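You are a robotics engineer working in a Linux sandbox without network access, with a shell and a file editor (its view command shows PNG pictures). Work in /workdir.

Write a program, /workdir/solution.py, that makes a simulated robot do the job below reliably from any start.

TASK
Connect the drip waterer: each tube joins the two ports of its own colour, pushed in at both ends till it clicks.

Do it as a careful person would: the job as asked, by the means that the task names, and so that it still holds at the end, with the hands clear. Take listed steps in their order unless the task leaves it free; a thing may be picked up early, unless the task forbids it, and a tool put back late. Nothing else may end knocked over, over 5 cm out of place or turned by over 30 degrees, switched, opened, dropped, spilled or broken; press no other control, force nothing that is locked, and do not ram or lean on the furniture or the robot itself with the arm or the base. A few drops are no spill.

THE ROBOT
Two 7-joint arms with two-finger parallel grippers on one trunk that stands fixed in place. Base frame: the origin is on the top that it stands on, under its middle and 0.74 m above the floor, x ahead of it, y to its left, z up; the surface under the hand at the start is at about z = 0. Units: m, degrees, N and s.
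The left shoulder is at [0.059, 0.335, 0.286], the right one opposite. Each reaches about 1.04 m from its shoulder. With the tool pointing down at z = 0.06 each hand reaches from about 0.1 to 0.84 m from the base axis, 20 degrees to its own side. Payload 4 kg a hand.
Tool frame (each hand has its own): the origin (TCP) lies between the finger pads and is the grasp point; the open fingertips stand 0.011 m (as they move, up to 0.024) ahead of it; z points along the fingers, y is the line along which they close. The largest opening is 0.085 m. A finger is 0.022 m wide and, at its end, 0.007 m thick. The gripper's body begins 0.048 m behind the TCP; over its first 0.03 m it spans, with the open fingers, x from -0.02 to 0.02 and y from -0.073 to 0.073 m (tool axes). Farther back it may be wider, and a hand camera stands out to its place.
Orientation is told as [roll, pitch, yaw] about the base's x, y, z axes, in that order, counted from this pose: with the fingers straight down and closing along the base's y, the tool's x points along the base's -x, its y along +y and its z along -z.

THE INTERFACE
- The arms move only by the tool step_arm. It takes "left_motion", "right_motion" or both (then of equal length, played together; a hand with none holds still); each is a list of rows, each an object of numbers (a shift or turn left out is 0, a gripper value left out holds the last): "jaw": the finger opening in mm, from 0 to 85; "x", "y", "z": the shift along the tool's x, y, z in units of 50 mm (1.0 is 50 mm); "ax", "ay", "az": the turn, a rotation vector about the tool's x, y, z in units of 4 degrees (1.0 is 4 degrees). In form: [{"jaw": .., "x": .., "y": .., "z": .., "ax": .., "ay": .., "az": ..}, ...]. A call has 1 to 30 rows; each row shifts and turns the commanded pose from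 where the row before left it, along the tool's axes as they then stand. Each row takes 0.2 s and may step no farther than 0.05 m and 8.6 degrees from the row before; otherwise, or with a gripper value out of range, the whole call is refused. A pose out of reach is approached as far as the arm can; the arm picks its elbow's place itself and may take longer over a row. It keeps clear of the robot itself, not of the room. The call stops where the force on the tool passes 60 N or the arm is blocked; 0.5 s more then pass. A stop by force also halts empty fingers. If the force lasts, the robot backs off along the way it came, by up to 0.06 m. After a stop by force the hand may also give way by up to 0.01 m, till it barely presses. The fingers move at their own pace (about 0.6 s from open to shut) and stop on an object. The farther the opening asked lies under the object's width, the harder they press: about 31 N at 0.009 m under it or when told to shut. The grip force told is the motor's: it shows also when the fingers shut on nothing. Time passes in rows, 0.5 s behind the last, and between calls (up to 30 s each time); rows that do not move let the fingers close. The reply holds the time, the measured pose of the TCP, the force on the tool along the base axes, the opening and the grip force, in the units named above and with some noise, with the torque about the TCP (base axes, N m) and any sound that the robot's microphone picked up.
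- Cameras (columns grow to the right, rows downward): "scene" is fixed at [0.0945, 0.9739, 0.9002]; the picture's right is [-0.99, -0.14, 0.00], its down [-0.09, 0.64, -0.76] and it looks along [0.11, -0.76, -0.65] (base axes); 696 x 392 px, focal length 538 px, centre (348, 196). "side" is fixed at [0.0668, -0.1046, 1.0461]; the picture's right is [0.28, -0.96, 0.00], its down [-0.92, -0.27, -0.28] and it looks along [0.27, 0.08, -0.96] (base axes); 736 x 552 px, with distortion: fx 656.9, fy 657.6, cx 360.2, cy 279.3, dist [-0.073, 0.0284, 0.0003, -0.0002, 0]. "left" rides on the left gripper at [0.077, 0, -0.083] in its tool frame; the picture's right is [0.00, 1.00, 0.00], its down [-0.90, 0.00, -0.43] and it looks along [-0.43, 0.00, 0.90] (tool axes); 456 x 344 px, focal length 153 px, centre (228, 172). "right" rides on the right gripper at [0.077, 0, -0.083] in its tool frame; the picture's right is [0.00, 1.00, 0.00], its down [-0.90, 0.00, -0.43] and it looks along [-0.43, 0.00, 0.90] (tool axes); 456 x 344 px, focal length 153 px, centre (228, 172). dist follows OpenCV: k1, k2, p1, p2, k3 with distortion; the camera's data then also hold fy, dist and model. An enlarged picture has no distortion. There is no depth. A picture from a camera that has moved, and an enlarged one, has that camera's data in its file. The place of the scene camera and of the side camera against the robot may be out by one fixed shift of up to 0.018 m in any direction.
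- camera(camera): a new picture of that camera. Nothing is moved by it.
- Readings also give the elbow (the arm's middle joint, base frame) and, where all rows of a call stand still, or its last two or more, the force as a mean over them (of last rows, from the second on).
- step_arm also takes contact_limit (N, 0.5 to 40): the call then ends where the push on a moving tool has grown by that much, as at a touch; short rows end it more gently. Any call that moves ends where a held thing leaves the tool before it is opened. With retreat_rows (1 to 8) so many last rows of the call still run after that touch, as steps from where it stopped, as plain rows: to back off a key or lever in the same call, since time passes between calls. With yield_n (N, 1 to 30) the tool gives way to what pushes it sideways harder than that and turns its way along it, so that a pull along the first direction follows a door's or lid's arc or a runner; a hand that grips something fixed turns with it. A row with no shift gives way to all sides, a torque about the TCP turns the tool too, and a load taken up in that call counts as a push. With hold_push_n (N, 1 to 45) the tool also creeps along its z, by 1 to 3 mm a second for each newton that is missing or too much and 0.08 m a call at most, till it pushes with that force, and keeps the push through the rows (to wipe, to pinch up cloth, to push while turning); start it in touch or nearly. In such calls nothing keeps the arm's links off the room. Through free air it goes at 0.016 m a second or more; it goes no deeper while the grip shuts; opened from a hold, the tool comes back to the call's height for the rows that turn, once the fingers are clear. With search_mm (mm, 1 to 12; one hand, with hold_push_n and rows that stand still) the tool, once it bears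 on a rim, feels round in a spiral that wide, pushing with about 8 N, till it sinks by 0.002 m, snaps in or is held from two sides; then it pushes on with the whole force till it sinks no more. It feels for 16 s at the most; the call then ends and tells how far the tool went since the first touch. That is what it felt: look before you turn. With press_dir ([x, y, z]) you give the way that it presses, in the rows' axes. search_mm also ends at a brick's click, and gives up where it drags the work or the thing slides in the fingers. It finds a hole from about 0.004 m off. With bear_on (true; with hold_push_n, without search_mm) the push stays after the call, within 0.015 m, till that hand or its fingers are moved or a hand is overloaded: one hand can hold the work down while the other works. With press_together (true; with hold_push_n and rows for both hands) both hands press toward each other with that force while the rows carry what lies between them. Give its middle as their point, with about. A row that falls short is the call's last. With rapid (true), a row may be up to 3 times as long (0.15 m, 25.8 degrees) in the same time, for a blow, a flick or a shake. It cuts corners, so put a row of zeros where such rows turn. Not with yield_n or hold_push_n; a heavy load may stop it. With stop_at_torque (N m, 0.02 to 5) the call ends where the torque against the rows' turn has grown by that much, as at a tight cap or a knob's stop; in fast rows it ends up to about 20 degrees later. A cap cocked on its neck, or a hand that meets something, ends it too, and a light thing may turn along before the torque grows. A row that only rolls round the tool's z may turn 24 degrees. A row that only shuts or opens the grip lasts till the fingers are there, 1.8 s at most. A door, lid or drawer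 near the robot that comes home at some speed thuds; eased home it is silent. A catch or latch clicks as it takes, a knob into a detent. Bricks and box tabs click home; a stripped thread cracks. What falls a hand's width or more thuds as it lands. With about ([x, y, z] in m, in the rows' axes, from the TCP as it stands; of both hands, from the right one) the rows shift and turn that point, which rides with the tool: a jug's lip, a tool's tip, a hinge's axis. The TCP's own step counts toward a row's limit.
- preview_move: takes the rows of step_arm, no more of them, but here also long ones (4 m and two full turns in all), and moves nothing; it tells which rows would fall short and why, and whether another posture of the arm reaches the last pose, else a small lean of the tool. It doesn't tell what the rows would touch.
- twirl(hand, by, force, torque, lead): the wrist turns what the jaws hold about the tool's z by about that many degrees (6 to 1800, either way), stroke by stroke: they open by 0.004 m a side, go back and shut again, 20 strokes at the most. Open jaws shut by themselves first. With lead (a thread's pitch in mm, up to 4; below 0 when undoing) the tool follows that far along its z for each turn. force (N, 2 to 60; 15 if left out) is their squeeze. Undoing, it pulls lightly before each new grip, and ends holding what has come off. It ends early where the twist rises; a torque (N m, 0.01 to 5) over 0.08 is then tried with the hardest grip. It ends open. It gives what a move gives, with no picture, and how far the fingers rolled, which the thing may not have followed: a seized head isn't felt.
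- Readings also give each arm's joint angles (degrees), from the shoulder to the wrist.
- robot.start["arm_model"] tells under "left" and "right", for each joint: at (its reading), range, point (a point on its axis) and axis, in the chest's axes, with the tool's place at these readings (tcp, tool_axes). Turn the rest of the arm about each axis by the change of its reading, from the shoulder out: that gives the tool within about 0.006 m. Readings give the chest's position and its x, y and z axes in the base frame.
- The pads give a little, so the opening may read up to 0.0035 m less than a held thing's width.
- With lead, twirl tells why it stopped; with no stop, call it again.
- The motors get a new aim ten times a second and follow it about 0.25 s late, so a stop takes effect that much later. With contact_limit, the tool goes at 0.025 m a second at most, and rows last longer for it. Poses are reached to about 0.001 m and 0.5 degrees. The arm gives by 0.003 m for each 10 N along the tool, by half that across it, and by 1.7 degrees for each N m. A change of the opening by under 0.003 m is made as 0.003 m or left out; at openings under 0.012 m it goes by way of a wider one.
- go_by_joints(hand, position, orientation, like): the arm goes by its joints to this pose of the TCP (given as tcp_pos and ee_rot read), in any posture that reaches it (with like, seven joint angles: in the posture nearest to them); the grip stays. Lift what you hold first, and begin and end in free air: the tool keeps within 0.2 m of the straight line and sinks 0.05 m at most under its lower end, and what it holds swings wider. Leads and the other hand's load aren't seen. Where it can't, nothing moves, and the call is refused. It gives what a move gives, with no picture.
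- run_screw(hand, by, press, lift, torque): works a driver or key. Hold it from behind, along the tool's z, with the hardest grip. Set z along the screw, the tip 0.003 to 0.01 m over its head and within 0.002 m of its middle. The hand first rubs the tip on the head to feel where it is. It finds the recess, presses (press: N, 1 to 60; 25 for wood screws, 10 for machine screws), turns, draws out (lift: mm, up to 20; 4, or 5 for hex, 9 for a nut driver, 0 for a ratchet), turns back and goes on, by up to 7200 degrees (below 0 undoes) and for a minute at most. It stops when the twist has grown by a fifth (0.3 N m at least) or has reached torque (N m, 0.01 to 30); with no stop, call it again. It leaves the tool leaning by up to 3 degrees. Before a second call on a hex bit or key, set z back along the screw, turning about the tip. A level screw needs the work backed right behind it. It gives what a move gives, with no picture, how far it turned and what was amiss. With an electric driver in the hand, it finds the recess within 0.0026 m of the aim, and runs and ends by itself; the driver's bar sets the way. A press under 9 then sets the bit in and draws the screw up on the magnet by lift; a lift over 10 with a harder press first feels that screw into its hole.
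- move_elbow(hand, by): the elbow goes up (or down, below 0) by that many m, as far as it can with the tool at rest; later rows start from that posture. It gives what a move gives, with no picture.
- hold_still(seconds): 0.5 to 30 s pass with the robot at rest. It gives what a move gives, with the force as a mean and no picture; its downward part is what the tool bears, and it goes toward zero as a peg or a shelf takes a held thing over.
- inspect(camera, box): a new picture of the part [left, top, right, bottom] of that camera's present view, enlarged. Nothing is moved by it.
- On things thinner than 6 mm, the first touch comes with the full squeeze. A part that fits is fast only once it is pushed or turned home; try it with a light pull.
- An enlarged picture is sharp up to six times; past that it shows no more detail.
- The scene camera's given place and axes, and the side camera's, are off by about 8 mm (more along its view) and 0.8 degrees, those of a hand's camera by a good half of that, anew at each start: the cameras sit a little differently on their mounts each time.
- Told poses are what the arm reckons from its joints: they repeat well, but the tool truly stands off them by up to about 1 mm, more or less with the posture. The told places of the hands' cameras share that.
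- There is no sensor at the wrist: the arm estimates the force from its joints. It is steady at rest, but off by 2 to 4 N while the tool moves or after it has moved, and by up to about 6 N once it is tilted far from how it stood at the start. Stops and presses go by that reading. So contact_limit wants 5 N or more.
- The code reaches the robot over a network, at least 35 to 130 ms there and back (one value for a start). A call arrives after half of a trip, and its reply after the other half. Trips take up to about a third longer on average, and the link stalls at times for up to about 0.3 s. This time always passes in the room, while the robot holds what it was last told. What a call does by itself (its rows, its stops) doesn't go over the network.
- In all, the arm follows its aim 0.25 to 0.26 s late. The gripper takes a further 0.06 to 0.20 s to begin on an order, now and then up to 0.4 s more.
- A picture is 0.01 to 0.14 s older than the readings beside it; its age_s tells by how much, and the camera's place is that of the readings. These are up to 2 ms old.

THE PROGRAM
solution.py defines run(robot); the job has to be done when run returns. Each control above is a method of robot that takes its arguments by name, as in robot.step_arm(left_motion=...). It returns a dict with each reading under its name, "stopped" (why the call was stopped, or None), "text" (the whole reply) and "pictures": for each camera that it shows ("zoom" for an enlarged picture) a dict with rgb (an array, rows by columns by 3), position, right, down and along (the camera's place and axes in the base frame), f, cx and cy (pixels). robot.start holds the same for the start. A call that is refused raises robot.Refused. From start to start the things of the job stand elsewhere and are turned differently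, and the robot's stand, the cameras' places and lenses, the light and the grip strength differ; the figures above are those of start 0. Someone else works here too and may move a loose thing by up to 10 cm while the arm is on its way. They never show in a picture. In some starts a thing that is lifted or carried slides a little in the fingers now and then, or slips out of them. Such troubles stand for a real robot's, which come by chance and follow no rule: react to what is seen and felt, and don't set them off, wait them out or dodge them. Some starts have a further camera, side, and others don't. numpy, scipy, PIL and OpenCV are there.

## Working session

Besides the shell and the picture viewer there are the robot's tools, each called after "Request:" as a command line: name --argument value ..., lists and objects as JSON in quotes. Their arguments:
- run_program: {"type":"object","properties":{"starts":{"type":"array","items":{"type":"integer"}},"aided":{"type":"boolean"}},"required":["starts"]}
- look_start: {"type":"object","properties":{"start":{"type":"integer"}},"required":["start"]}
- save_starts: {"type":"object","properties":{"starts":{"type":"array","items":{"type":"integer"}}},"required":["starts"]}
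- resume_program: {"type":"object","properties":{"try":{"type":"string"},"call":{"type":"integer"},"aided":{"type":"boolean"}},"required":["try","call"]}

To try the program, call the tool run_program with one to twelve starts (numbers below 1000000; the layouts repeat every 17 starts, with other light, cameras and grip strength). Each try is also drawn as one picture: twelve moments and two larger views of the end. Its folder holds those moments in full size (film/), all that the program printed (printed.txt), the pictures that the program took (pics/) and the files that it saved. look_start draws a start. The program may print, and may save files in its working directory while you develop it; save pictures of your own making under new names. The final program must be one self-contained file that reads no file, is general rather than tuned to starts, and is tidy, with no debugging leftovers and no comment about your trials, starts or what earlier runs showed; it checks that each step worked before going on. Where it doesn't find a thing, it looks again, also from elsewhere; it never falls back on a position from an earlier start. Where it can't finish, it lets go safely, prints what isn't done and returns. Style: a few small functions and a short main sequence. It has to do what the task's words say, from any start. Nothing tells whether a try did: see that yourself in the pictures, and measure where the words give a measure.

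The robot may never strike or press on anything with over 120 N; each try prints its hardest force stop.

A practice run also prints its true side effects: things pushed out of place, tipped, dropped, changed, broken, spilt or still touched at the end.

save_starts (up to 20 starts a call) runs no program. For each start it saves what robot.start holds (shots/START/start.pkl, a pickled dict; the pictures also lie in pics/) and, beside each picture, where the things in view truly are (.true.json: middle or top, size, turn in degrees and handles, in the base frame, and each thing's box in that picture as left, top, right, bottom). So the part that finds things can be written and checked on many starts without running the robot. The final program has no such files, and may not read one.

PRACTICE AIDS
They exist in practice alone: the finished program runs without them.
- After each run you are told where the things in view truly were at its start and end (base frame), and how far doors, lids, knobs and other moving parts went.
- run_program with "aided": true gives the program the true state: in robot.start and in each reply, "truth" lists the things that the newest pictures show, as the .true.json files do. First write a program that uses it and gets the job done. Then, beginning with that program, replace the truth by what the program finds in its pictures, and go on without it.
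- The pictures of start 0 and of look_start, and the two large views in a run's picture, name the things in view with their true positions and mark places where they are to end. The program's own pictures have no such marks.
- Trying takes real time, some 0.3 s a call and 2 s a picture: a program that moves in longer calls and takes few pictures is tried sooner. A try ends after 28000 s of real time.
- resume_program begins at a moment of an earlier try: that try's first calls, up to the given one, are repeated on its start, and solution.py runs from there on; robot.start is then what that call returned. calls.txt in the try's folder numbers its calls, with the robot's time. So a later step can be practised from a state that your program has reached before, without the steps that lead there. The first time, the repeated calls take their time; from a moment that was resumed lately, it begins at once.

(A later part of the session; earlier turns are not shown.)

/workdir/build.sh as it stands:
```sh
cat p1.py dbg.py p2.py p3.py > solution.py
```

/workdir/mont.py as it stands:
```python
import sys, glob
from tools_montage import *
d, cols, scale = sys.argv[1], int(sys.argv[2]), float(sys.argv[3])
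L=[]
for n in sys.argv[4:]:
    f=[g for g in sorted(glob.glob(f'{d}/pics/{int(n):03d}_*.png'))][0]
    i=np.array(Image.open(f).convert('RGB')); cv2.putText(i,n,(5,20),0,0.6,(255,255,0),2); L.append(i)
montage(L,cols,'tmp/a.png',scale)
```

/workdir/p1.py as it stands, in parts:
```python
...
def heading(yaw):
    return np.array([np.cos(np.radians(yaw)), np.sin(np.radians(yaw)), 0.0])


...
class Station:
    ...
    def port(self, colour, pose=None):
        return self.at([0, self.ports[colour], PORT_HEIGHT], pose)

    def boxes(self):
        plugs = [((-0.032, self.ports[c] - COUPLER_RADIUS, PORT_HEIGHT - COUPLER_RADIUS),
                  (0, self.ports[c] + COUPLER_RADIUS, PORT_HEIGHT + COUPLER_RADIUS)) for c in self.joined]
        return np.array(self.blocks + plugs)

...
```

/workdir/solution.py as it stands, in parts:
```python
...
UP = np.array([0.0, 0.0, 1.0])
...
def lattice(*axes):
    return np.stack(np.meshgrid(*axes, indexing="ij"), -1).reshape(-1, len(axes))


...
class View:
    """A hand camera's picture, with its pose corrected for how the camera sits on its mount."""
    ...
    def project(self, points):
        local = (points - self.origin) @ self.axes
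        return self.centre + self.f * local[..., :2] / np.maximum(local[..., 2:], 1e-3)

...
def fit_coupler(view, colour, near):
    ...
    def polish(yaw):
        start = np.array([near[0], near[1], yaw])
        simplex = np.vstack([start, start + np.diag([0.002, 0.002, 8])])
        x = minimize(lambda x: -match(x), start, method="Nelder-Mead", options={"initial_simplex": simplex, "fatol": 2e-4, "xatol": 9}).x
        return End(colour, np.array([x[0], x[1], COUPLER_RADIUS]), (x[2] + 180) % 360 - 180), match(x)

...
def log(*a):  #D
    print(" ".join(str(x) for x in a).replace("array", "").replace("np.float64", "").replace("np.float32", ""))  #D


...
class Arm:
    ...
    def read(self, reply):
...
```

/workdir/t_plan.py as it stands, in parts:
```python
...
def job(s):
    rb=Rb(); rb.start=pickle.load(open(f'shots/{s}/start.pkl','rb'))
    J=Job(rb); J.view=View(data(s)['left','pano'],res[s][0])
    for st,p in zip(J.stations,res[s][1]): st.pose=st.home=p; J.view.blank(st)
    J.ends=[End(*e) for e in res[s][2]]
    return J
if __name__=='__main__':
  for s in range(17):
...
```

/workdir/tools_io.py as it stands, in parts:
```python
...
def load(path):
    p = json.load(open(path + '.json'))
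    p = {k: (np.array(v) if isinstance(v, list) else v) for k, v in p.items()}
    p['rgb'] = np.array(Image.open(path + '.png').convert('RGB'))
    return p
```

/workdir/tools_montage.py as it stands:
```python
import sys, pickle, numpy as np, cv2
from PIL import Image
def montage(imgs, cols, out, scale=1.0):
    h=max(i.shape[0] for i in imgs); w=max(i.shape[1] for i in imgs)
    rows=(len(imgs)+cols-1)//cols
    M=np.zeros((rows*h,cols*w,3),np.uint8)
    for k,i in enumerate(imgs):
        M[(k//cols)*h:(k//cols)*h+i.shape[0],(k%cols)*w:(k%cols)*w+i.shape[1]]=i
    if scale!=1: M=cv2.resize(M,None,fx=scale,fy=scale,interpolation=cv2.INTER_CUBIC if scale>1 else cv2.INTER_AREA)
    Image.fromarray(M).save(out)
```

View /workdir/tmp/a.png

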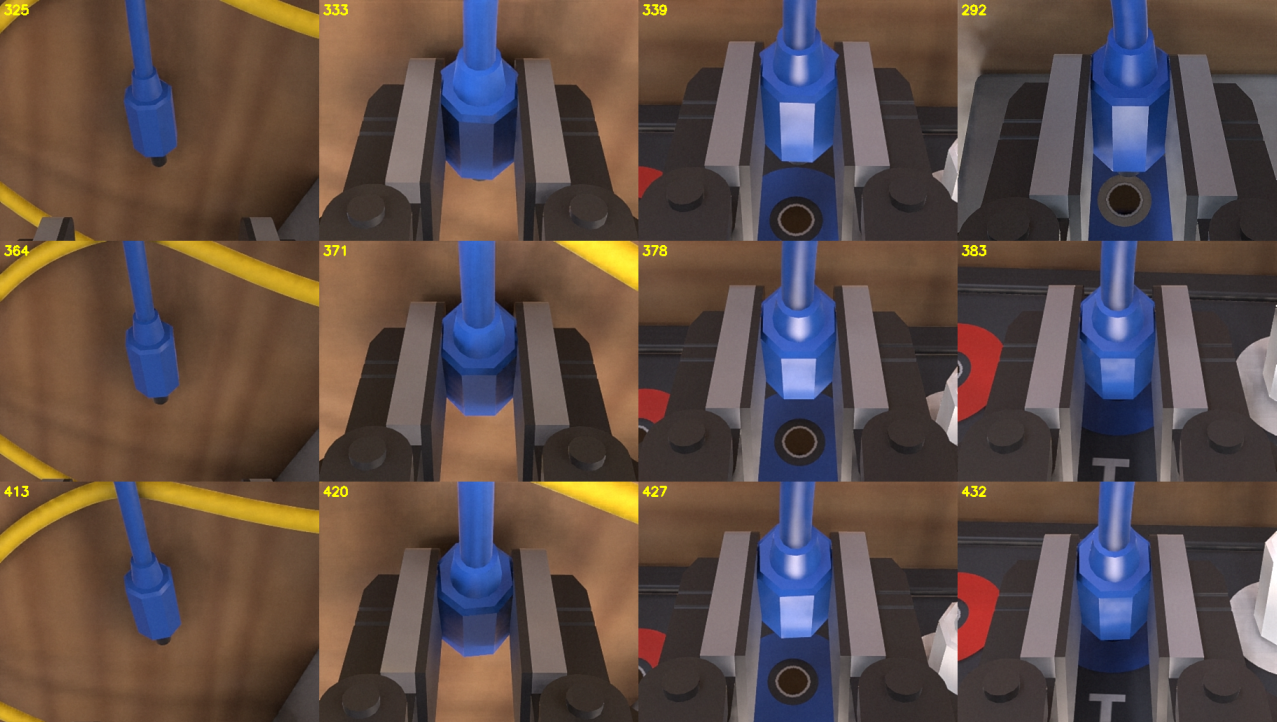

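```bash
cd /workdir && cat tools_io.py | head -30; cat runs/009_start1/pics/292_zoom.json | tr -d ' \n' | cut -c1-600; echo; python mont.py runs/009_start1 2 1.4 292 378 145 198 2>&1 | tail -1
```

```text
import json, numpy as np
from PIL import Image
def load(path):
    p = json.load(open(path + '.json'))
    p = {k: (np.array(v) if isinstance(v, list) else v) for k, v in p.items()}
    p['rgb'] = np.array(Image.open(path + '.png').convert('RGB'))
    return p
{"position":[0.3412,0.2436,0.1027],"right":[-0.2044,0.9789,0.0027],"down":[0.6605,0.1359,0.7384],"along":[0.7225,0.1527,-0.6743],"f":918.9,"cx":228.0,"cy":-35.0,"age_s":0.052}
```

View /workdir/tmp/a.png

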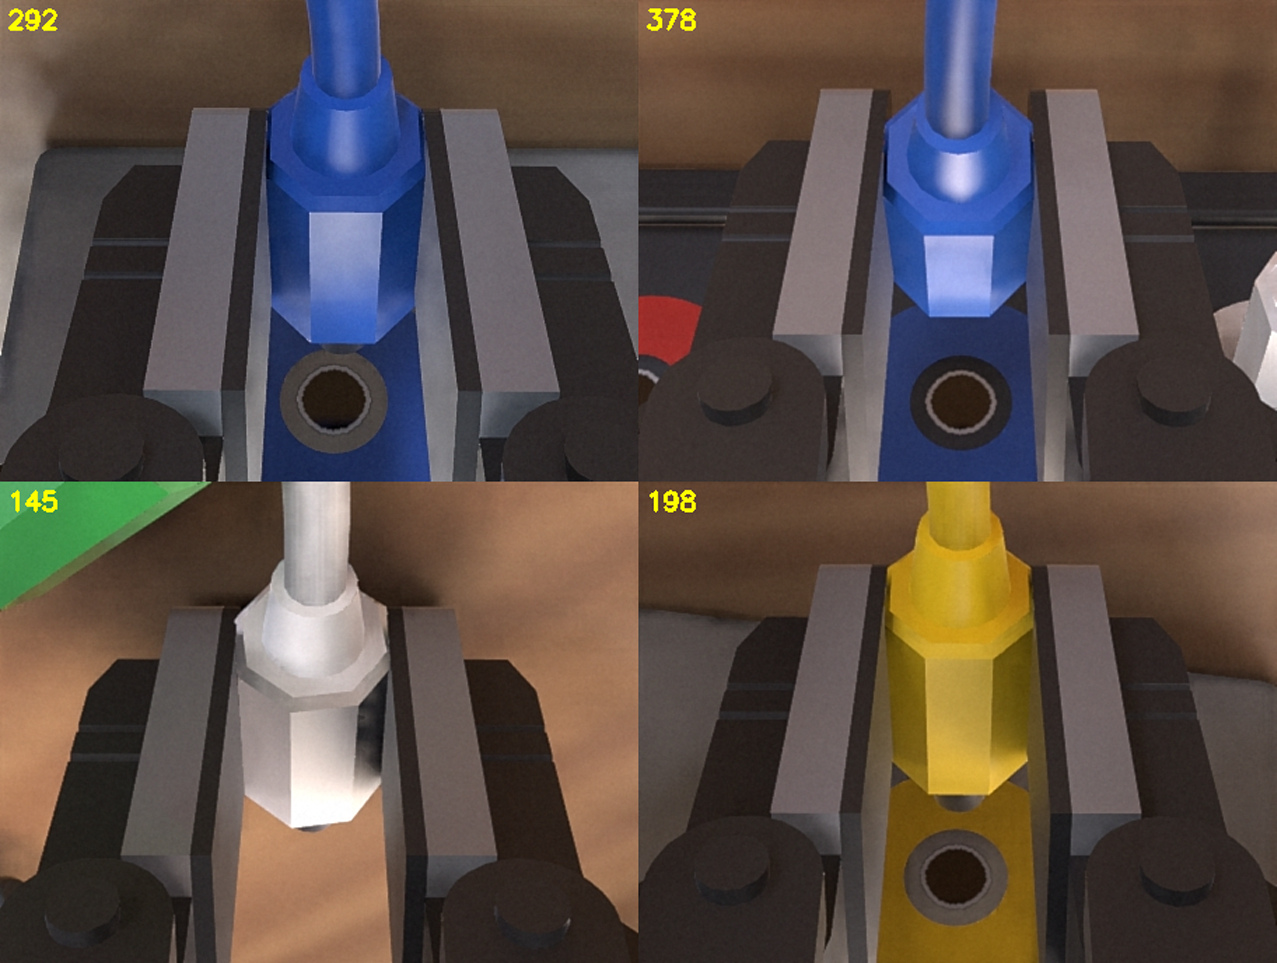

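```bash
cd /workdir && cat > t_hold.py <<'EOF'
import sys,re,glob,time
exec(open('solution.py').read())
from tools_io import load
def facet_edges():
    a=np.radians(np.arange(-157.5,180,45))
    rear,shoulder,front=[np.c_[np.full(8,x),r*1.082*np.sin(a),r*1.082*np.cos(a)] for x,r in ((-0.012,R0),(-X1,0.0075),(X2,0.0075))]
    pairs=[(rear[k],rear[k+1]) for k in (2,3,4)]+[(shoulder[k],shoulder[k+1]) for k in (0,2,3,4,6)]+[(front[k],front[k+1]) for k in (2,3,4)]+[(shoulder[k],front[k]) for k in (2,3,4,5)]
    return np.array(pairs)
R0,X1,X2=0.0065,0.011,0.011
def outline_score(view,image,centres,turns,E,gap):
    ends=view.project(centres[:,None,None]+np.einsum('nij,ekj->neki',turns,E))
    along=ends[:,:,1]-ends[:,:,0]
    across=along[...,::-1]*[1,-1]/np.linalg.norm(along,axis=-1,keepdims=True)*gap
    px=ends[:,:,:1]+along[:,:,None]*np.linspace(0.1,0.9,7)[:,None]
    def at(p):
        p=(p-0.5).astype(np.float32); sh=p.shape
        return cv2.remap(image,p.reshape(sh[0],-1,2),None,cv2.INTER_LINEAR).reshape(*sh[:-1],3)
    step=(at(px+across[:,:,None])-at(px-across[:,:,None]))
    return np.tanh(np.linalg.norm(step,axis=-1)/30).mean(2)
def sight(view,centre,axes,E):
    ray=(centre-view.origin)/np.linalg.norm(centre-view.origin)
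    moves=np.array([np.cross(ray,axes[:,1]),ray,axes[:,1]])/1000
    def pose(x): return centre+x[:,:3]@moves, axes@Rotation.from_euler('xyz',x[:,3:],degrees=True).as_matrix()
    def score(x,image,gap): return outline_score(view,image,*pose(x),E,gap).mean(1)
    rgb=view.rgb.astype(np.float32)
    coarse=cv2.GaussianBlur(rgb,(0,0),1.5); fine=cv2.GaussianBlur(rgb,(0,0),1.0)
    X=lattice(np.arange(-8,8.1,0.4),[-4,0,4],[0],np.arange(-20,21,8),np.arange(-27,28,3),[0])
    s=score(X,coarse,3)
    best=None
    for x in X[np.argsort(-s)[:3]]:
        for im,g in ((coarse,3),(fine,1.2)):
            r=minimize(lambda x:-score(x[None],im,g)[0],x,method='Nelder-Mead',options={'initial_simplex':np.vstack([x,x+np.diag([.3,1.5,.3,4,2,1])]),'xatol':0.1,'fatol':1e-4}); x=r.x
        if best is None or r.fun<best.fun: best=r
    c,t=pose(best.x[None]); return c[0],t[0],-best.fun,best.x
def cases(run):
    txt=open(run+'/printed.txt').read()
    mounts=[np.array(m.split()[:6],float) for m in re.findall(r'mount \[(.*?)\]',txt)]
    for f in sorted(glob.glob(run+'/pics/*_zoom.json')):
        p=load(f[:-5])
        if p['f']<900: continue
        cam=np.column_stack([p['right'],p['down'],p['along']]); loc=np.array([[0,1,0],[-0.903,0,-0.43],[-0.43,0,0.903]]).T
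        axes=Rotation.from_matrix(cam@loc.T).as_matrix(); place=p['position']-axes@[0.077,0,-0.083]
        if place[2]>0.1: continue
        yield f,p,axes,place,mounts
if __name__=='__main__':
  tiles=[]; E=facet_edges()
  for run in sys.argv[1:]:
    txt=open(run+'/printed.txt').read()
    hands=[re.search(r' (left|right) \[',l[l.index(' to ')+8:]).group(1) for l in txt.split('\n') if l.startswith('connect')]; k=-1
    for f,p,axes,place,mounts in cases(run):
        if place[2]<0.04: k+=1; n=0
        else: n+=1
        if n>1: continue
        v=View(p,mounts[0 if hands[k]=='left' else 1])
        y=axes[:,1]; x=np.cross(y,UP); x/=np.linalg.norm(x); C=np.column_stack([x,y,np.cross(x,y)])
        c0=place+axes[:,2]*0.019+0.002*x
        t0=time.time(); c,t,s,xx=sight(v,c0,C,E)
        print(f[-13:-10],n,hands[k][0],'z %.1f'%(c[2]*1000),'hold',np.round(axes.T@(c-place)*1000,1),'spin/pitch/yaw',np.round(xx[3:],1),'s %.2f'%s,'%.1fs'%(time.time()-t0))
        im=p['rgb'].copy()
        for a,b in v.project(c+E@t.T)-0.5: cv2.line(im,tuple((a*16).astype(int).tolist()),tuple((b*16).astype(int).tolist()),(255,0,255),1,cv2.LINE_AA,4)
        cv2.putText(im,f[-13:-10],(140,20),0,0.6,(255,255,0),2); tiles.append(im[:280,128:338])
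  while len(tiles)%6: tiles.append(tiles[0]*0)
  cv2.imwrite('tmp/a.png',np.vstack([np.hstack(tiles[i:i+6]) for i in range(0,len(tiles),6)])[...,::-1])
EOF
python t_hold.py runs/009_start1
```

```text
062 0 l z 7.7 hold [-1.3 -0.6 23.2] spin/pitch/yaw [-0.3  0.  -0.4] s 0.72 0.5s
072 1 l z 34.2 hold [-1.2 -0.6 23. ] spin/pitch/yaw [-0.3 -0.2 -0.1] s 0.70 0.6s
145 0 r z 6.7 hold [-0.7  0.7 23.5] spin/pitch/yaw [-6.7 -0.4 -0.5] s 0.83 0.6s
152 1 r z 32.6 hold [-2.9  0.1 25.4] spin/pitch/yaw [-11.2   1.9   0.6] s 0.62 0.5s
191 0 r z 7.0 hold [-0.5  0.6 22.4] spin/pitch/yaw [-0.2 -0.   0.1] s 0.75 0.7s
198 1 r z 33.0 hold [-1.3  0.5 23.4] spin/pitch/yaw [-1.1 -0.3 -0.5] s 0.71 0.4s
240 0 l z 7.1 hold [-1.6 -0.7 22.3] spin/pitch/yaw [-0.1 -0.3 -0.7] s 0.73 0.6s
247 1 l z 33.8 hold [-2.4 -0.5 23.1] spin/pitch/yaw [ 0.6 -0.3  0.4] s 0.70 0.4s
285 0 l z 9.8 hold [-6.3 -0.9 21.8] spin/pitch/yaw [ 1.7 24.8  0.7] s 0.60 0.9s
292 1 l z 33.5 hold [-2.2 -0.5 23.9] spin/pitch/yaw [ 0.2 -3.3  0.5] s 0.71 0.3s
333 0 r z 8.9 hold [-0.8  0.4 20.1] spin/pitch/yaw [ 2.6 12.4 -0.9] s 0.78 0.4s
339 1 r z 35.3 hold [-0.   0.5 19.6] spin/pitch/yaw [ 1.3 11.3 -0.7] s 0.72 0.4s
371 0 r z 9.0 hold [-1.2  0.7 20.6] spin/pitch/yaw [ 0.3 13.6  0.5] s 0.73 0.3s
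378 1 r z 36.3 hold [-0.8  0.7 20.2] spin/pitch/yaw [-0.1 13.8  0.2] s 0.74 0.3s
420 0 r z 9.2 hold [-1.3  0.7 23.1] spin/pitch/yaw [-5.9 14.2 -0.5] s 0.75 0.3s
427 1 r z 40.2 hold [ 2.4  0.6 18.4] spin/pitch/yaw [-3.2 18.7 -0.5] s 0.62 0.5s
```

View /workdir/tmp/a.png

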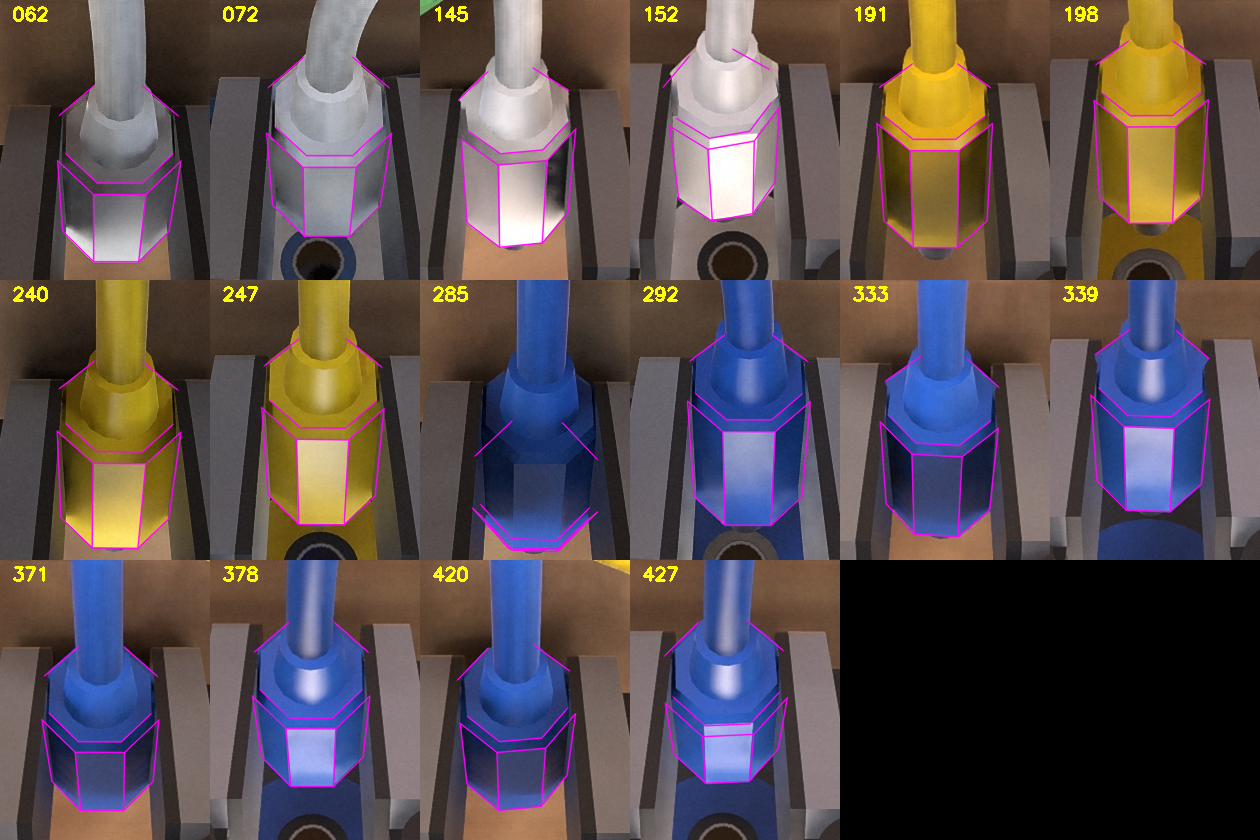

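```bash
cd /workdir && cat > t_hold2.py <<'EOF'
import sys,re,glob,time
exec(open('solution.py').read())
from t_hold import cases
V=eval(sys.argv[1])
def facet_edges():
    def rim(x,r,first,last): 
        a=np.radians(np.arange(first,last+1,45)); return np.c_[np.full(len(a),x),r*np.sin(a),r*np.cos(a)]
    R=0.0075*1.082
    sh,fr=rim(-0.011,R,-67.5,67.5),rim(0.011,R,-67.5,67.5)
    rims=[sh,fr,rim(-0.011,R,112.5,157.5),rim(-0.011,R,-157.5,-112.5)]
    if V.get('inner'): rims+=[rim(-0.012,0.0065*1.082,-67.5,67.5)]
    if V.get('boot'): rims+=[rim(-0.020,V.get('rb',0.0039),-45,45),rim(-0.020,V.get('rb',0.0039),80,125),rim(-0.020,V.get('rb',0.0039),-125,-80)]
    if V.get('base'): rims+=[rim(-0.012,0.0049,-45,45)]
    pairs=[p for r in rims for p in zip(r,r[1:])]+[(sh[k],fr[k]) for k in V.get('long',(1,2))]*V.get('lw',1)
    return np.array(pairs)
def outline_score(view,image,centres,turns,E,gap):
    ends=view.project(centres[:,None,None]+np.einsum('nij,ekj->neki',turns,E))
    along=ends[:,:,1]-ends[:,:,0]
    across=along[...,::-1]*[1,-1]/np.linalg.norm(along,axis=-1,keepdims=True)*gap
    px=ends[:,:,:1]+along[:,:,None]*np.linspace(0.15,0.85,6)[:,None]
    def at(p):
        p=(p-0.5).astype(np.float32); sh=p.shape
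        return cv2.remap(image,p.reshape(sh[0],-1,2),None,cv2.INTER_LINEAR).reshape(*sh[:-1],3)
    step=(at(px+across[:,:,None])-at(px-across[:,:,None]))
    return np.tanh(np.linalg.norm(step,axis=-1)/V.get('k',0.2)).mean(2)
def sight(view,centre,axes,E):
    ray=(centre-view.origin)/np.linalg.norm(centre-view.origin)
    moves=np.array([np.cross(ray,axes[:,1]),ray,axes[:,1]])/1000
    def pose(x): return centre+x[:,:3]@moves, axes@Rotation.from_euler('xy',x[:,3:],degrees=True).as_matrix()
    def score(x,image,gap): return outline_score(view,image,*pose(x),E,gap).mean(1)
    rgb=np.log(view.rgb.astype(np.float32)+V.get('o',20))
    coarse=cv2.GaussianBlur(rgb,(0,0),1.5); fine=cv2.GaussianBlur(rgb,(0,0),1.0)
    th=np.degrees(np.arccos(ray@axes[:,0]))
    X=lattice(np.arange(-8,8.1,0.4),[-4,0,4],[0],np.arange(-16,17,8),np.arange(-24,th-12,2))
    s=score(X,coarse,2.5)
    best=None
    for x in X[np.argsort(-s)[:V.get('n',4)]]:
        for im,g in ((fine,1.5),):
            r=minimize(lambda x:-score(x[None],im,g)[0],x,method='Nelder-Mead',options={'initial_simplex':np.vstack([x,x+np.diag([.3,1.5,.3,4,2])]),'xatol':0.1,'fatol':1e-4}); x=r.x
        if best is None or r.fun<best.fun: best=r
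    c,t=pose(best.x[None]); return c[0],t[0],-best.fun,best.x
tiles=[]; E=facet_edges(); Z=[];P=[];D=[];S=[]
for run in sys.argv[2:]:
    txt=open(run+'/printed.txt').read()
    hands=[re.search(r' (left|right) \[',l[l.index(' to ')+8:]).group(1) for l in txt.split('\n') if l.startswith('connect')]; k=-1
    for f,p,axes,place,mounts in cases(run):
        if place[2]<0.04: k+=1; n=0
        else: n+=1
        if n>1: continue
        v=View(p,mounts[0 if hands[k]=='left' else 1])
        y=axes[:,1]; x=np.cross(y,UP); x/=np.linalg.norm(x); C=np.column_stack([x,y,np.cross(x,y)])
        c0=place+axes[:,2]*0.022+0.002*x
        c,t,s,xx=sight(v,c0,C,E); h=axes.T@(c-place)*1000; S.append(s)
        rel=Rotation.from_matrix(axes.T@t@Rotation.from_euler('x',-xx[3],degrees=True).as_matrix()).as_matrix()[:,0]; ang=np.degrees(np.arctan2(rel[2],-rel[0]))
        if n==0: Z.append(c[2]*1000); P.append(xx[4]); h0=h; a0=ang
        else: D.append(np.r_[(h-h0)[[0,2]],ang-a0])
np.set_printoptions(precision=1)
print(V); print(' z',np.array(Z)); print(' p',np.array(P)); print(' dz',np.array(D)[:,1]); print(' dp',np.array(D)[:,2]); print(' s',round(min(S),2),round(np.mean(S),2))
EOF
for v in "{}" "dict(boot=1)" "dict(boot=1,base=1)" "dict(boot=1,base=1,inner=1)" "dict(boot=1,lw=2,k=0.3)" "dict(boot=1,lw=2,k=0.15)" ; do python t_hold2.py "$v" runs/009_start{0,1,10} > tmp/h_$RANDOM.txt & done; wait; cat tmp/h_*.txt; rm tmp/h_*.txt; nproc
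```

```text
{'boot': 1, 'lw': 2, 'k': 0.3}
 z [ 8.   7.4  7.2  7.6  4.9  7.2  7.5  8.   7.3  5.2  4.   7.   7.7  7.3 10.5  6.5  6.6  4.5  7.1  7.7  9.   7.5  7.1]
 p [ 0.1  0.4  0.3  0.4 -5.6  0.3  0.2  0.3 -0.1 -5.1 -6.   0.4  0.4  0.2 13.2  9.7  9.4 -4.7  0.  -0.   3.   0.1 -0. ]
 dz [ 0.3  0.2  0.6  0.2 -5.2 -0.1  1.3  0.7 -0.6 -1.8 -1.5  0.3  0.7  0.7  1.3  0.3  0.3 -7.2 -0.4  0.4 -0.1  0.2 -0. ]
 dp [ -0.5  -0.4  -0.5  -0.1   5.6  -0.1  -0.4  -0.3  -0.    1.7   2.   -0.3  -0.3  -2.8  -1.7  -0.9  -0.3 -11.4  -0.2   0.1   0.2  -0.3  -0.3]
 s 0.63 0.79
{'boot': 1, 'base': 1, 'inner': 1}
 z [ 8.1  6.9  6.9  7.5  8.   6.8  7.5  8.   7.   7.9  7.2  6.9  7.7  7.3 10.  10.5 10.9 10.6  7.   7.8  9.   7.3  7. ]
 p [ 0.1  0.5  0.   0.3  0.3 -0.   0.3  0.3 -0.4 -0.2 -0.   0.3  0.5  0.2 13.2 14.9 14.8  6.4  0.2  0.3  3.3 -0.   0.1]
 dz [ 0.4 -0.3  0.2 -0.   0.2 -0.5  1.   0.7 -1.5 -0.1  5.   0.   0.6  0.9  1.   0.5  1.4  3.3 -0.4  0.  -0.4  0.  -0.5]
 dp [ -0.4  -0.1  -0.4   0.2  -0.2   0.4  -0.4  -0.3   0.5 -13.4  -6.2  -0.1  -0.3  -2.9  -1.9  -0.4  -0.5 -21.8  -0.1  -0.1   0.5  -0.2  -0.3]
 s 0.56 0.8
{'boot': 1, 'lw': 2, 'k': 0.15}
 z [5.8 6.5 7.  7.4 5.7 6.6 7.2 7.9 7.1 5.6 3.7 7.  7.7 6.6 8.8 5.8 6.7 5.7 6.8 7.6 8.9 7.1 7. ]
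 p [-5.4  0.4  0.2  0.5 -5.7  0.2  0.1  0.3 -0.  -3.6 -5.9  0.7  0.6 -0.2 12.7 10.7  9.2 -3.3  0.2  0.2  3.2 -0.2  0.4]
 dz [-4.2 -2.6  0.6  0.3 -3.8 -0.4  0.7  0.9 -1.1 -0.3 -0.4 -0.1  1.  -0.1 -0.3 -1.3  0.9 -5.2  4.7  0.1 -0.4 -0.7  4.2]
 dp [  5.8  -1.8  -0.6   0.1   5.7   0.2  -0.1  -0.3   0.3   2.3  -0.1   0.   -0.3  -2.2  -1.1  -1.6  -0.2 -12.5  -5.4   0.2   0.6   0.3  -5.7]
 s 0.78 0.9
{'boot': 1, 'base': 1}
 z [4.9 6.5 6.8 7.3 4.9 7.  7.5 7.8 7.2 5.3 7.3 6.8 7.8 7.2 9.7 6.4 6.8 4.4 7.1 7.8 9.  7.5 7.1]
 p [-5.   0.1  0.   0.1 -5.7  0.1  0.4  0.1 -0.1 -5.   0.3  0.4  0.6  0.1 13.1  9.9  9.5 -4.7  0.1  0.3  3.3  0.1  0.1]
 dz [-5.8 -0.6 -0.  -0.4 -5.2 -0.2  0.9  0.5 -1.2 -5.2  5.6 -0.1  0.5  0.8  0.2  0.6  0.7 -7.5  5.8  0.1 -0.1 -0.7  0.3]
 dp [  5.3   0.1  -0.2   0.6   5.7   0.1  -0.3  -0.1   0.2   5.6  -6.6  -0.2  -0.2  -2.6  -1.3  -0.9  -0.4 -10.2  -5.8  -0.    0.2   0.3  -0.6]
 s 0.67 0.82
{}
 z [5.3 6.5 6.2 7.8 7.6 6.9 6.3 7.6 6.8 5.2 4.8 6.9 7.5 7.  9.9 9.3 9.5 5.3 6.8 7.6 8.7 7.2 6.9]
 p [ -6.   -0.   -0.5   0.3  -0.1  -0.2  -0.5  -0.3  -0.6  -5.3  -5.6   0.3  -0.   -0.3  12.9  14.1  14.2 -16.7  -0.1  -0.3   2.9  -0.4  -0.3]
 dz [-5.1 -1.1 -0.8  0.2  0.5 -0.9 -0.6  0.9 -0.7 -3.1 -2.8 -0.1  0.4  1.1  0.8  0.2 -0.1 -1.1 -1.4  0.3 -0.6  0.3  0.4]
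 dp [ 6.3 -0.2  0.  -0.  -0.1  0.2  0.4 -0.1  0.5  4.3  5.1 -0.4  0.  -2.9 -1.8 -0.1 -0.5 16.7 -0.1  0.4  0.3 -0.4 -0.5]
 s 0.73 0.9
{'boot': 1}
 z [ 4.3  6.7  7.1  7.4  5.   6.9  7.5  8.   7.3  4.8  3.6  6.8  7.7  7.2 10.2  6.   6.3  5.   6.9  7.7  9.   7.6  7.1]
 p [-4.8  0.3  0.2  0.4 -5.8  0.1  0.4  0.2 -0.  -5.3 -6.2  0.4  0.5  0.1 13.4  9.9  9.8 -4.4  0.1  0.2  3.2  0.3  0.2]
 dz [-6.8 -0.4  0.4  0.3  0.7  0.   1.1  0.8 -0.7 -2.7 -1.4 -0.1  0.8  0.7  1.2 -0.4  0.1 -0.7  3.4  0.2 -0.2  0.5 -0.5]
 dp [ 5.   0.1 -0.4 -0.   0.3  0.2 -0.4 -0.2 -0.1  1.8  1.7 -0.  -0.3 -2.7 -1.8 -1.2 -0.9  0.7 -4.7  0.1  0.5 -0.5 -0.2]
 s 0.76 0.86
2
```

```bash
cd /workdir && python - <<'EOF'
s=open('t_hold2.py').read()
s=s.replace("""    return np.array(pairs)
""","""    global W
    W=[1.0]*len(pairs)
    for x in V.get('neg',()):
        r=rim(x,R,-67.5,67.5); pairs+=list(zip(r,r[1:])); W+=[-V.get('nw',0.5)]*3
    W=np.array(W)/np.sum(np.array(W)>0)
    return np.array(pairs)
""")
s=s.replace("outline_score(view,image,*pose(x),E,gap).mean(1)","outline_score(view,image,*pose(x),E,gap)@W")
s=s.replace("for x in X[np.argsort(-s)[:V.get('n',4)]]:","pk=np.unique(X[:,4]); top=[np.where(X[:,4]==p)[0][s[X[:,4]==p].argmax()] for p in pk]; top=sorted(top,key=lambda i:-s[i])\n    for x in X[top[:V.get('n',5)]]:")
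s=s.replace("[-4,0,4]","[-4,-2,0,2,4]")
open('t_hold2.py','w').write(s)
EOF
for v in "dict(boot=1,base=1,inner=1)" "dict(boot=1,base=1,inner=1,neg=(-0.0085,-0.006))" "dict(boot=1,base=1,inner=1,neg=(-0.008,),nw=1,k=0.15)" "dict(boot=1,inner=1,neg=(-0.008,),nw=1)" ; do python t_hold2.py "$v" runs/009_start{0,1,10} > tmp/h_$RANDOM.txt & done; wait; cat tmp/h_*.txt; rm tmp/h_*.txt
```

```text
{'boot': 1, 'inner': 1, 'neg': (-0.008,), 'nw': 1}
 z [ 8.1  6.7  6.6  7.3  8.   6.6  7.7  7.9  7.3  8.   7.2  7.3  7.6  7.3  9.6 10.6 10.6  8.5  7.3  7.7  8.7  7.6  6.8]
 p [ 0.   0.4 -0.3  0.3  0.3 -0.1  0.5  0.2  0.   0.4  0.1  0.7  0.5  0.2 12.9 14.9 14.7  1.   0.3  0.2  3.   0.3  0.1]
 dz [-0.4 -1.3 -0.7 -0.4  0.3 -0.6  1.5  0.2 -1.1  4.   0.5  0.6  0.6  1.1  0.3  0.7  1.9 -2.9  0.1  0.2 -0.6  0.2 -0.5]
 dp [ 0.4  0.5  0.3  0.3 -0.1  0.4 -0.6  0.4  0.1 -1.6 -0.4 -0.3 -0.3 -2.9 -1.2 -0.4 -0.6 -9.5 -0.2  0.1  0.6 -0.3 -0.2]
 s 0.66 0.79
{'boot': 1, 'base': 1, 'inner': 1, 'neg': (-0.008,), 'nw': 1, 'k': 0.15}
 z [ 8.   6.   5.7  6.9  8.   6.6  7.8  7.9  7.5  7.9  7.1  7.3  7.5  6.5  8.9 10.8 10.9  3.7  7.2  7.8  9.   7.8  6.7]
 p [ 0.1 -0.3 -0.7 -0.3  0.4 -0.2  0.5  0.3  0.2  0.   0.1  1.   0.5 -0.2 12.4 15.1 14.8  3.7  0.1  0.4  3.3  0.4 -0. ]
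 dz [ 1.7 -2.2 -0.8 -1.3  0.3 -0.6  1.6  0.1 -1.1  4.1  0.2  0.4  0.1  0.2 -0.1  0.8  2.5 -5.4 -0.2  0.4 -0.3 -0.5 -0.6]
 dp [ -0.3   1.5   0.1   1.2  -0.2   0.6  -0.6   0.3   0.1  -1.7  -0.1  -0.4  -0.1  -2.6  -0.7  -0.4  -0.7 -20.4   0.2   0.    0.5   0.   -0.2]
 s 0.64 0.81
{'boot': 1, 'base': 1, 'inner': 1, 'neg': (-0.0085, -0.006)}
 z [ 8.1  6.3  6.7  6.7  8.   6.7  7.5  8.1  8.   7.9  7.3  7.   7.6  6.6 10.2 10.7 10.8  8.9  7.2  7.7  9.   7.5  6.9]
 p [ 0.1 -0.2 -0.  -0.4  0.3 -0.   0.4  0.3  0.4  0.2  0.3  0.5  0.5 -0.2 13.2 15.  14.8  1.4  0.2  0.2  3.2  0.1  0. ]
 dz [ 0.6 -1.4  0.3 -1.1  0.3 -0.7  1.2  0.8 -0.2  0.4 -0.8  0.3  0.4 -0.2  1.2  0.9  1.8 -2.6 -0.2  1.  -0.  -1.  -0.5]
 dp [ -0.4   0.8  -0.4   0.8  -0.1   0.4  -0.5  -0.3  -0.3 -14.9   0.5  -0.6  -0.2  -2.4  -1.8  -0.5  -0.6  -9.9  -0.1  -0.7   0.3   0.4  -0.3]
 s 0.58 0.76
{'boot': 1, 'base': 1, 'inner': 1}
 z [ 8.1  6.4  7.3  7.5  8.   6.8  7.4  8.   7.   7.7  7.3  6.9  7.7  7.3  9.9 10.6 10.9  5.1  6.9  7.8  9.   7.6  7. ]
 p [ 0.1  0.   0.4  0.3  0.2 -0.1  0.4  0.3 -0.4 -0.6  0.2  0.3  0.6  0.2 13.2 14.9 14.8  5.2  0.1  0.3  3.3  0.2  0.1]
 dz [-0.2 -1.7  0.9 -0.3  0.1 -0.6  1.1  0.1 -1.5 -0.5 -0.   0.   0.6  0.9  0.7  0.6  0.6 -3.3 -0.9  0.   0.5  0.5 -0.5]
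 dp [  0.2   0.9  -0.8   0.4  -0.1   0.5  -0.5   0.2   0.5 -13.   -0.1  -0.1  -0.3  -2.9  -1.7  -0.3  -0.  -20.6   0.2  -0.1   0.   -0.4  -0.3]
 s 0.59 0.8
```

```bash
cd /workdir && ls runs/009_start10/pics | grep png | head -32 | tail -10 | tr '\n' ' '; head -14 runs/009_start10/printed.txt | cut -c1-150; python - <<'EOF'
from t_hold import *
L=[]
for run in ('runs/009_start10','runs/009_start1','runs/009_start0'):
    L+=[p['rgb'][:260,100:356] for f,p,*_ in list(cases(run))[:2]]
cv2.imwrite('tmp/a.png',cv2.resize(np.vstack([np.hstack(L[0::2]),np.hstack(L[1::2])]),None,fx=1.6,fy=1.6)[...,::-1])
EOF
```

```text
055_zoom.png 063_zoom.png 072_zoom.png 078_zoom.png 093_zoom.png 094_zoom.png 095_zoom.png 096_zoom.png 097_zoom.png 098_zoom.png    mount [-0.0012 -0.0001 -0.0041 -0.0014  0.0102  0.0008  0.4794 -0.055  -0.0817] 25 0.00018437781576747028
   canister at [  0.4838   0.1543 -12.6826]
   left planter at [0.4835 0.3206 3.7008]
   right planter at [ 0.5216 -0.2718  1.362 ]
connect white [0.3485 0.2974] to canister left [97. 28.  0.] [-13.  28.  24.]
   close [-0.9879 -0.3022] -1.0 0.97
   down [ 0.4655 -0.204   0.2451] [-0.7  0.2  1.3]
   grip 0.0148 [-0.7  0.2  1.3]
   route 2 0.02
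   socket [0.   0.5  0.25] 0.9 0.99
   ready [-13.6728   0.351   -0.2131] [-3.7 -0.4  0.2] [ 38.1  40.6 -14.3 127.7  90.2  43.5  65.1]
     > stopped in row 3 (left hand): it sank and bears again, or is held from two sides; the commanded pose is now the measured one snap [0.4583 0.152
   pushed [-0.385   0.0612  0.6869] [-3.5  0.1  0. ] snap ['time: 82.7', 'the left tool went since the first touch: [0.0071, -0.0017, 0.0007]']
   pull [0. 0. 0.] [ 0.1415 -0.1732 -0.5   ]
```

View /workdir/tmp/a.png

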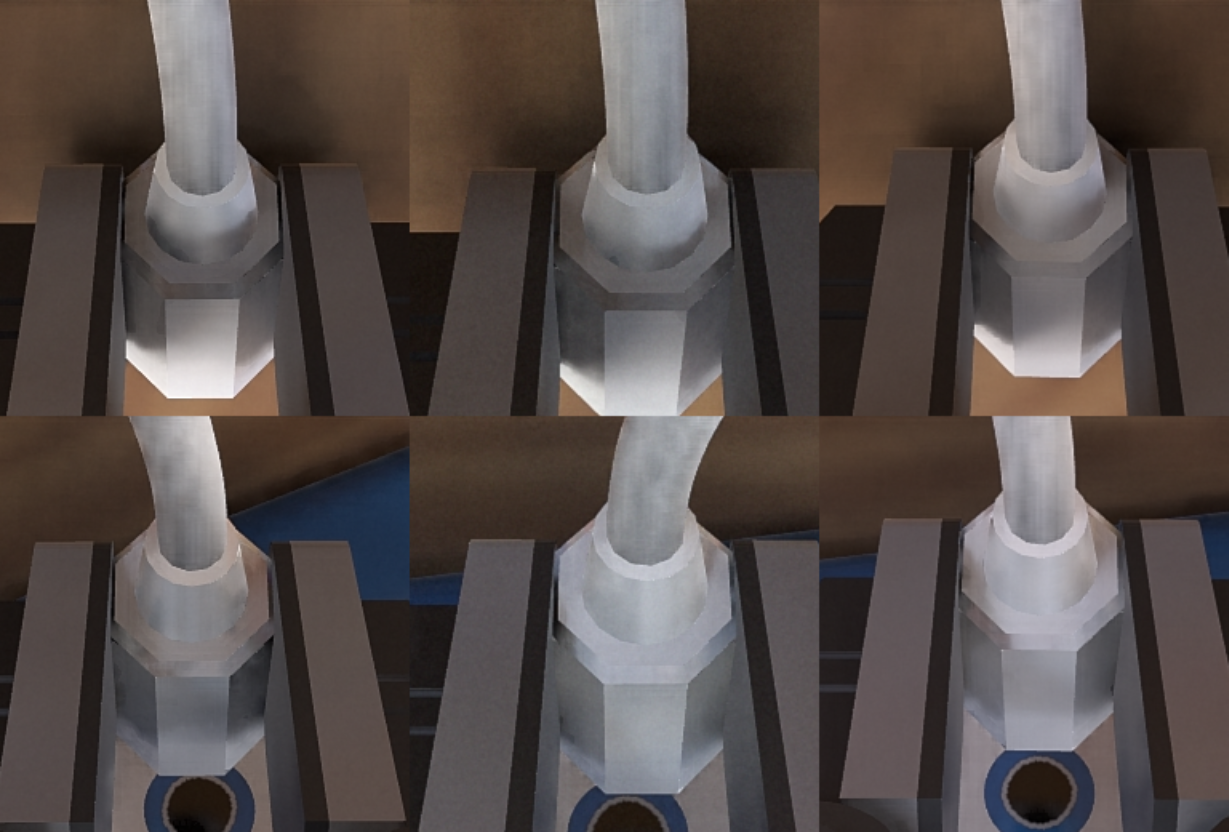

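```bash
cd /workdir && python - <<'EOF'
s=open('t_hold2.py').read()
s=s.replace("""    return np.tanh(np.linalg.norm(step,axis=-1)/V.get('k',0.2)).mean(2)""","""    if V.get('d2'): step=step-(at(px+V['d2']*across[:,:,None])-at(px-V['d2']*across[:,:,None]))/V['d2']
    m=V.get('m',0)
    if m==0: return np.tanh(np.linalg.norm(step,axis=-1)/V.get('k',0.2)).mean(2)
    if m==1: return np.tanh(np.maximum(np.linalg.norm(step.mean(2),axis=-1)-V.get('sd',0.5)*np.linalg.norm(step.std(2),axis=-1),0)/V['k'])
    if m==2: return np.tanh(np.linalg.norm(step,axis=-1).min(2)/V['k'])
    if m==3: a=np.linalg.norm(step.mean(2),axis=-1); return a/(a+np.linalg.norm(step.std(2),axis=-1)+V['k'])""")
open('t_hold2.py','w').write(s)
EOF
B="boot=1,base=1,inner=1"; for v in "dict($B,m=1,k=0.1)" "dict($B,m=1,k=0.06,d2=3)" "dict($B,m=2,k=0.1)" "dict($B,m=3,k=0.05,d2=3)"  "dict($B,m=3,k=0.05)" "dict($B,m=0,k=0.08,d2=3)" ; do python t_hold2.py "$v" runs/009_start{0,1,10} > tmp/h_$RANDOM.txt & done; wait; cat tmp/h_*.txt; rm tmp/h_*.txt
```

```text
{'boot': 1, 'base': 1, 'inner': 1, 'm': 2, 'k': 0.1}
 z [ 8.1  7.2  8.7  6.6  7.9  8.   7.   9.1  6.6  7.8  9.1  8.   7.1  7.9 10.8  8.1  7.5  8.   7.7  7.6  9.9  7.3  7.5]
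 p [ 0.2 -0.   1.8 -0.8  0.1  0.9 -0.1  1.1 -0.3 -0.3  1.6  1.8 -0.1  0.9 13.9 14.1 13.8  0.1  0.7  0.8  4.   0.7  0.8]
 dz [-1.6 -1.9  2.2  0.8 -1.3  2.3  1.5  2.8 -2.8  1.5  3.7  1.4  0.5  2.5  2.   2.5 -5.3  0.  -0.1  0.6  0.7 -1.1  5.2]
 dp [ 0.6  1.  -1.7 -0.6  0.3 -1.5 -0.1 -1.5  1.2 -0.4 -1.7 -1.  -0.3 -4.4 -2.1 -5.1  0.8  0.7  0.2 -0.3  0.2 -0.1 -6. ]
 s 0.6 0.79
{'boot': 1, 'base': 1, 'inner': 1, 'm': 1, 'k': 0.06, 'd2': 3}
 z [ 7.   6.7  6.9  7.7  7.5  6.4  8.6  5.6  8.   5.8  7.7  7.   5.1  5.   5.3  6.7  8.5  6.8  6.4  5.9 11.   8.   4.9]
 p [-4.4 -3.  -1.4 -0.  -4.  -0.2 -1.6 -1.7  0.7 -3.  -2.  -1.2 -0.9 -0.4 12.1 15.4 15.3  0.1 -0.1 -1.1  3.3  2.   0.4]
 dz [-4.1  3.   0.5  2.1  2.1 -0.6 -1.9 -5.5  0.2 -3.2  1.6  2.6  0.2 -3.9 -1.5 -0.2 -0.3  2.4 -1.  -0.9  3.   3.8 -2.5]
 dp [ 6.5  0.6  1.1 -1.8  1.7 -1.3  5.   1.5 -2.2  4.4 -1.9 -0.3  0.1 -0.7 -1.3 -1.4  0.5 -3.1 -3.7 -0.2  0.9 -4.2 -1.2]
 s 0.63 0.79
{'boot': 1, 'base': 1, 'inner': 1, 'm': 0, 'k': 0.08, 'd2': 3}
 z [ 7.5  6.6  8.7  5.4  7.3  7.3  7.   7.1  7.1  6.   8.8  6.5  6.5  7.1  7.8  8.3 11.2  7.2  5.6  6.8  8.5  6.5  6.7]
 p [-0.  -2.9  2.6 -1.5  0.2  1.8 -2.8 -0.7 -0.6 -2.8  2.7 -0.1 -1.8  1.2 13.2 12.1 14.3 -2.5 -3.1 -0.3  1.3 -1.5 -0.1]
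 dz [-0.5  0.6  3.6  0.2  2.5  0.2  0.8  0.2 -1.8 -5.   0.8  0.2 -0.   0.4 -1.1  1.8 -0.4 -0.7 -1.8 -0.4 -5.1 -2.1  0. ]
 dp [ 0.9 -0.7 -2.7 -0.  -2.5 -1.7  1.4  0.4 -0.5  1.7 -5.3 -1.9 -0.6 -3.5 -1.   1.2  0.3 -0.1  2.8 -1.8  2.5  1.3 -0.2]
 s 0.72 0.84
{'boot': 1, 'base': 1, 'inner': 1, 'm': 3, 'k': 0.05, 'd2': 3}
 z [ 8.8  6.4  6.5  5.6  7.3  5.7  9.3  5.7  7.3  7.3  7.6  4.   5.6  5.1  6.8  6.9  7.5  6.1  6.1  5.9 10.   8.   5.4]
 p [ 0.7 -2.8 -0.1 -1.4 -3.2  0.1  3.  -1.7 -0.3  0.8 -1.6 -0.7 -0.5 -2.9 12.5 11.3 13.6 -0.4 -0.5 -1.   3.2  0.  -1.3]
 dz [ 2.2  3.  -2.3  0.6  1.6 -2.2  4.5  1.  -1.3  0.1  3.  -3.4  0.7 -1.4  0.5 -0.4 -0.5 -3.2 -1.4 -1.2  2.3  2.7 -1.2]
 dp [-0.7  0.   1.  -0.2  2.5  1.4 -2.  -0.5 -0.9  0.6 -2.3  0.4 -0.3 -0.6 -1.6  2.  -0.  -0.3 -2.8  0.3 -0.1 -2.6  0.5]
 s 0.41 0.52
{'boot': 1, 'base': 1, 'inner': 1, 'm': 1, 'k': 0.1}
 z [ 8.   6.1  6.2  8.1  8.3  6.8  7.5  7.7  7.1  4.2  7.2  6.2  7.1  6.5  9.4 11.1  4.8  7.6  6.6  7.8  8.6  7.5  5.8]
 p [ 0.9 -0.6 -0.3  0.2  0.7  0.1  0.2 -0.1 -0.2 -5.   0.2 -0.2 -0.2 -0.5 12.3 15.8 17.9  1.  -0.7  0.2  2.9  0.5 -0.5]
 dz [-0.1 -6.5 -1.2  1.5  0.8  6.8 -1.6  5.6 -1.5 -3.9  1.   0.5 -0.6  0.4 -1.   7.7 -6.8 -0.7  5.7 -0.2 -0.3 -1.4  5.3]
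 dp [-0.9 -2.6  0.3  0.  -0.4 -8.5  0.9 -7.6  0.2  3.7 -0.2  0.1  0.4 -2.2 -0.7 -5.8 -3.1  0.  -5.2 -0.1  0.  -0.2 -8.5]
 s 0.68 0.83
{'boot': 1, 'base': 1, 'inner': 1, 'm': 3, 'k': 0.05}
 z [8.5 8.4 7.6 8.6 8.2 7.  7.5 9.2 7.5 4.8 8.4 7.  6.9 7.  8.9 8.7 8.8 7.7 7.9 7.8 7.8 7.8 5.8]
 p [ 0.6  1.4  0.7  1.3  0.2 -0.   0.9  1.   0.6 -4.6  0.9  0.2 -0.4  0.  12.2 13.8 14.4  0.3  0.5 -0.3  3.   0.8 -1.4]
 dz [ 0.7  6.5  2.9  1.3  2.4  5.9  1.2  7.1 -1.1 -2.2  1.5  2.3 -0.3  5.2 -0.2  3.1 -1.9  7.3  6.1  1.8 -1.4  1.   2.9]
 dp [ -0.6  -5.8  -1.3  -1.3  -0.9  -8.1  -1.   -8.8  -0.1   3.6  -0.4  -1.5   0.6  -9.5  -1.1  -5.1  -0.2 -22.   -5.7  -0.    0.4  -1.2  -5. ]
 s 0.43 0.6
```

```bash
cd /workdir && cat > t_map.py <<'EOF'
from t_plan import *
def draw(J,title):
    S=900; im=np.full((420,900,3),255,np.uint8)
    def P(p): return (int(450-p[1]*S),int((0.75-p[0])*S))
    for st in J.stations:
        for lo,hi in st.boxes():
            c=st.at([[lo[0],lo[1],0],[hi[0],lo[1],0],[hi[0],hi[1],0],[lo[0],hi[1],0]]); cv2.polylines(im,[np.array([P(p) for p in c])],True,(0,0,0),1)
        for col in st.ports:
            C={'white':(150,150,150),'yellow':(220,200,0),'blue':(0,0,255),'green':(0,160,0),'red':(255,0,0)}[col]
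            cv2.line(im,P(st.port(col)),P(st.port(col)-0.055*heading(st.pose[2])),C,5)
    cv2.putText(im,title,(5,20),0,0.7,(0,0,0),2); return im[:340]
if __name__=='__main__':
    L=[draw(job(s),str(s)) for s in (2,6,7,14,15,16,13,3)]
    cv2.imwrite('tmp/a.png',cv2.resize(np.vstack([np.hstack(L[i:i+2]) for i in range(0,8,2)]),None,fx=0.75,fy=0.75,interpolation=cv2.INTER_AREA)[...,::-1])
EOF
python t_map.py; python - <<'EOF'
import pickle,numpy as np
np.set_printoptions(precision=3,suppress=True)
res=pickle.load(open('/workdir/tmp/sur.pkl','rb'))
for s in range(17): print(s,*[np.array(p) for p in res[s][1][1:]])
EOF
```

```text
0 [ 0.506  0.149 -7.547] [ 0.472  0.306 12.274] [ 0.493 -0.29  11.977]
1 [0.477 0.145 3.206] [ 0.479  0.313 11.784] [  0.438  -0.278 -17.398]
2 [ 0.492  0.157 -7.012] [0.473 0.315 3.055] [  0.566  -0.233 -13.208]
3 [0.499 0.134 1.263] [ 0.557  0.299 18.404] [  0.483  -0.282 -10.307]
4 [ 0.439  0.15  -4.707] [ 0.429  0.316 15.81 ] [ 0.479 -0.292  0.331]
5 [ 0.495  0.145 -0.641] [ 0.426  0.311 -3.35 ] [  0.473  -0.27  -14.734]
6 [ 0.458  0.151 -3.297] [0.493 0.311 4.197] [ 0.478 -0.284  0.559]
7 [0.456 0.149 2.517] [ 0.498  0.315 11.882] [  0.566  -0.18  -30.269]
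8 [ 0.486  0.141 -2.294] [ 0.508  0.309 23.678] [ 0.51  -0.283 -3.218]
9 [0.488 0.137 5.972] [ 0.493  0.303 22.861] [  0.489  -0.279 -10.105]
10 [  0.484   0.154 -12.988] [0.484 0.321 3.706] [ 0.521 -0.272  1.228]
11 [0.508 0.15  3.396] [0.479 0.313 0.009] [ 0.517 -0.274 -6.603]
12 [  0.465   0.156 -12.94 ] [0.502 0.321 2.999] [ 0.508 -0.286 -1.741]
13 [0.457 0.137 1.849] [0.563 0.304 9.03 ] [ 0.449 -0.289 -5.227]
14 [0.481 0.156 1.186] [0.492 0.311 9.896] [ 0.474 -0.28   1.229]
15 [0.479 0.148 1.174] [ 0.545  0.309 16.789] [  0.448  -0.261 -14.982]
16 [ 0.44   0.148 -4.471] [ 0.58   0.293 23.212] [ 0.59  -0.174  7.212]
```

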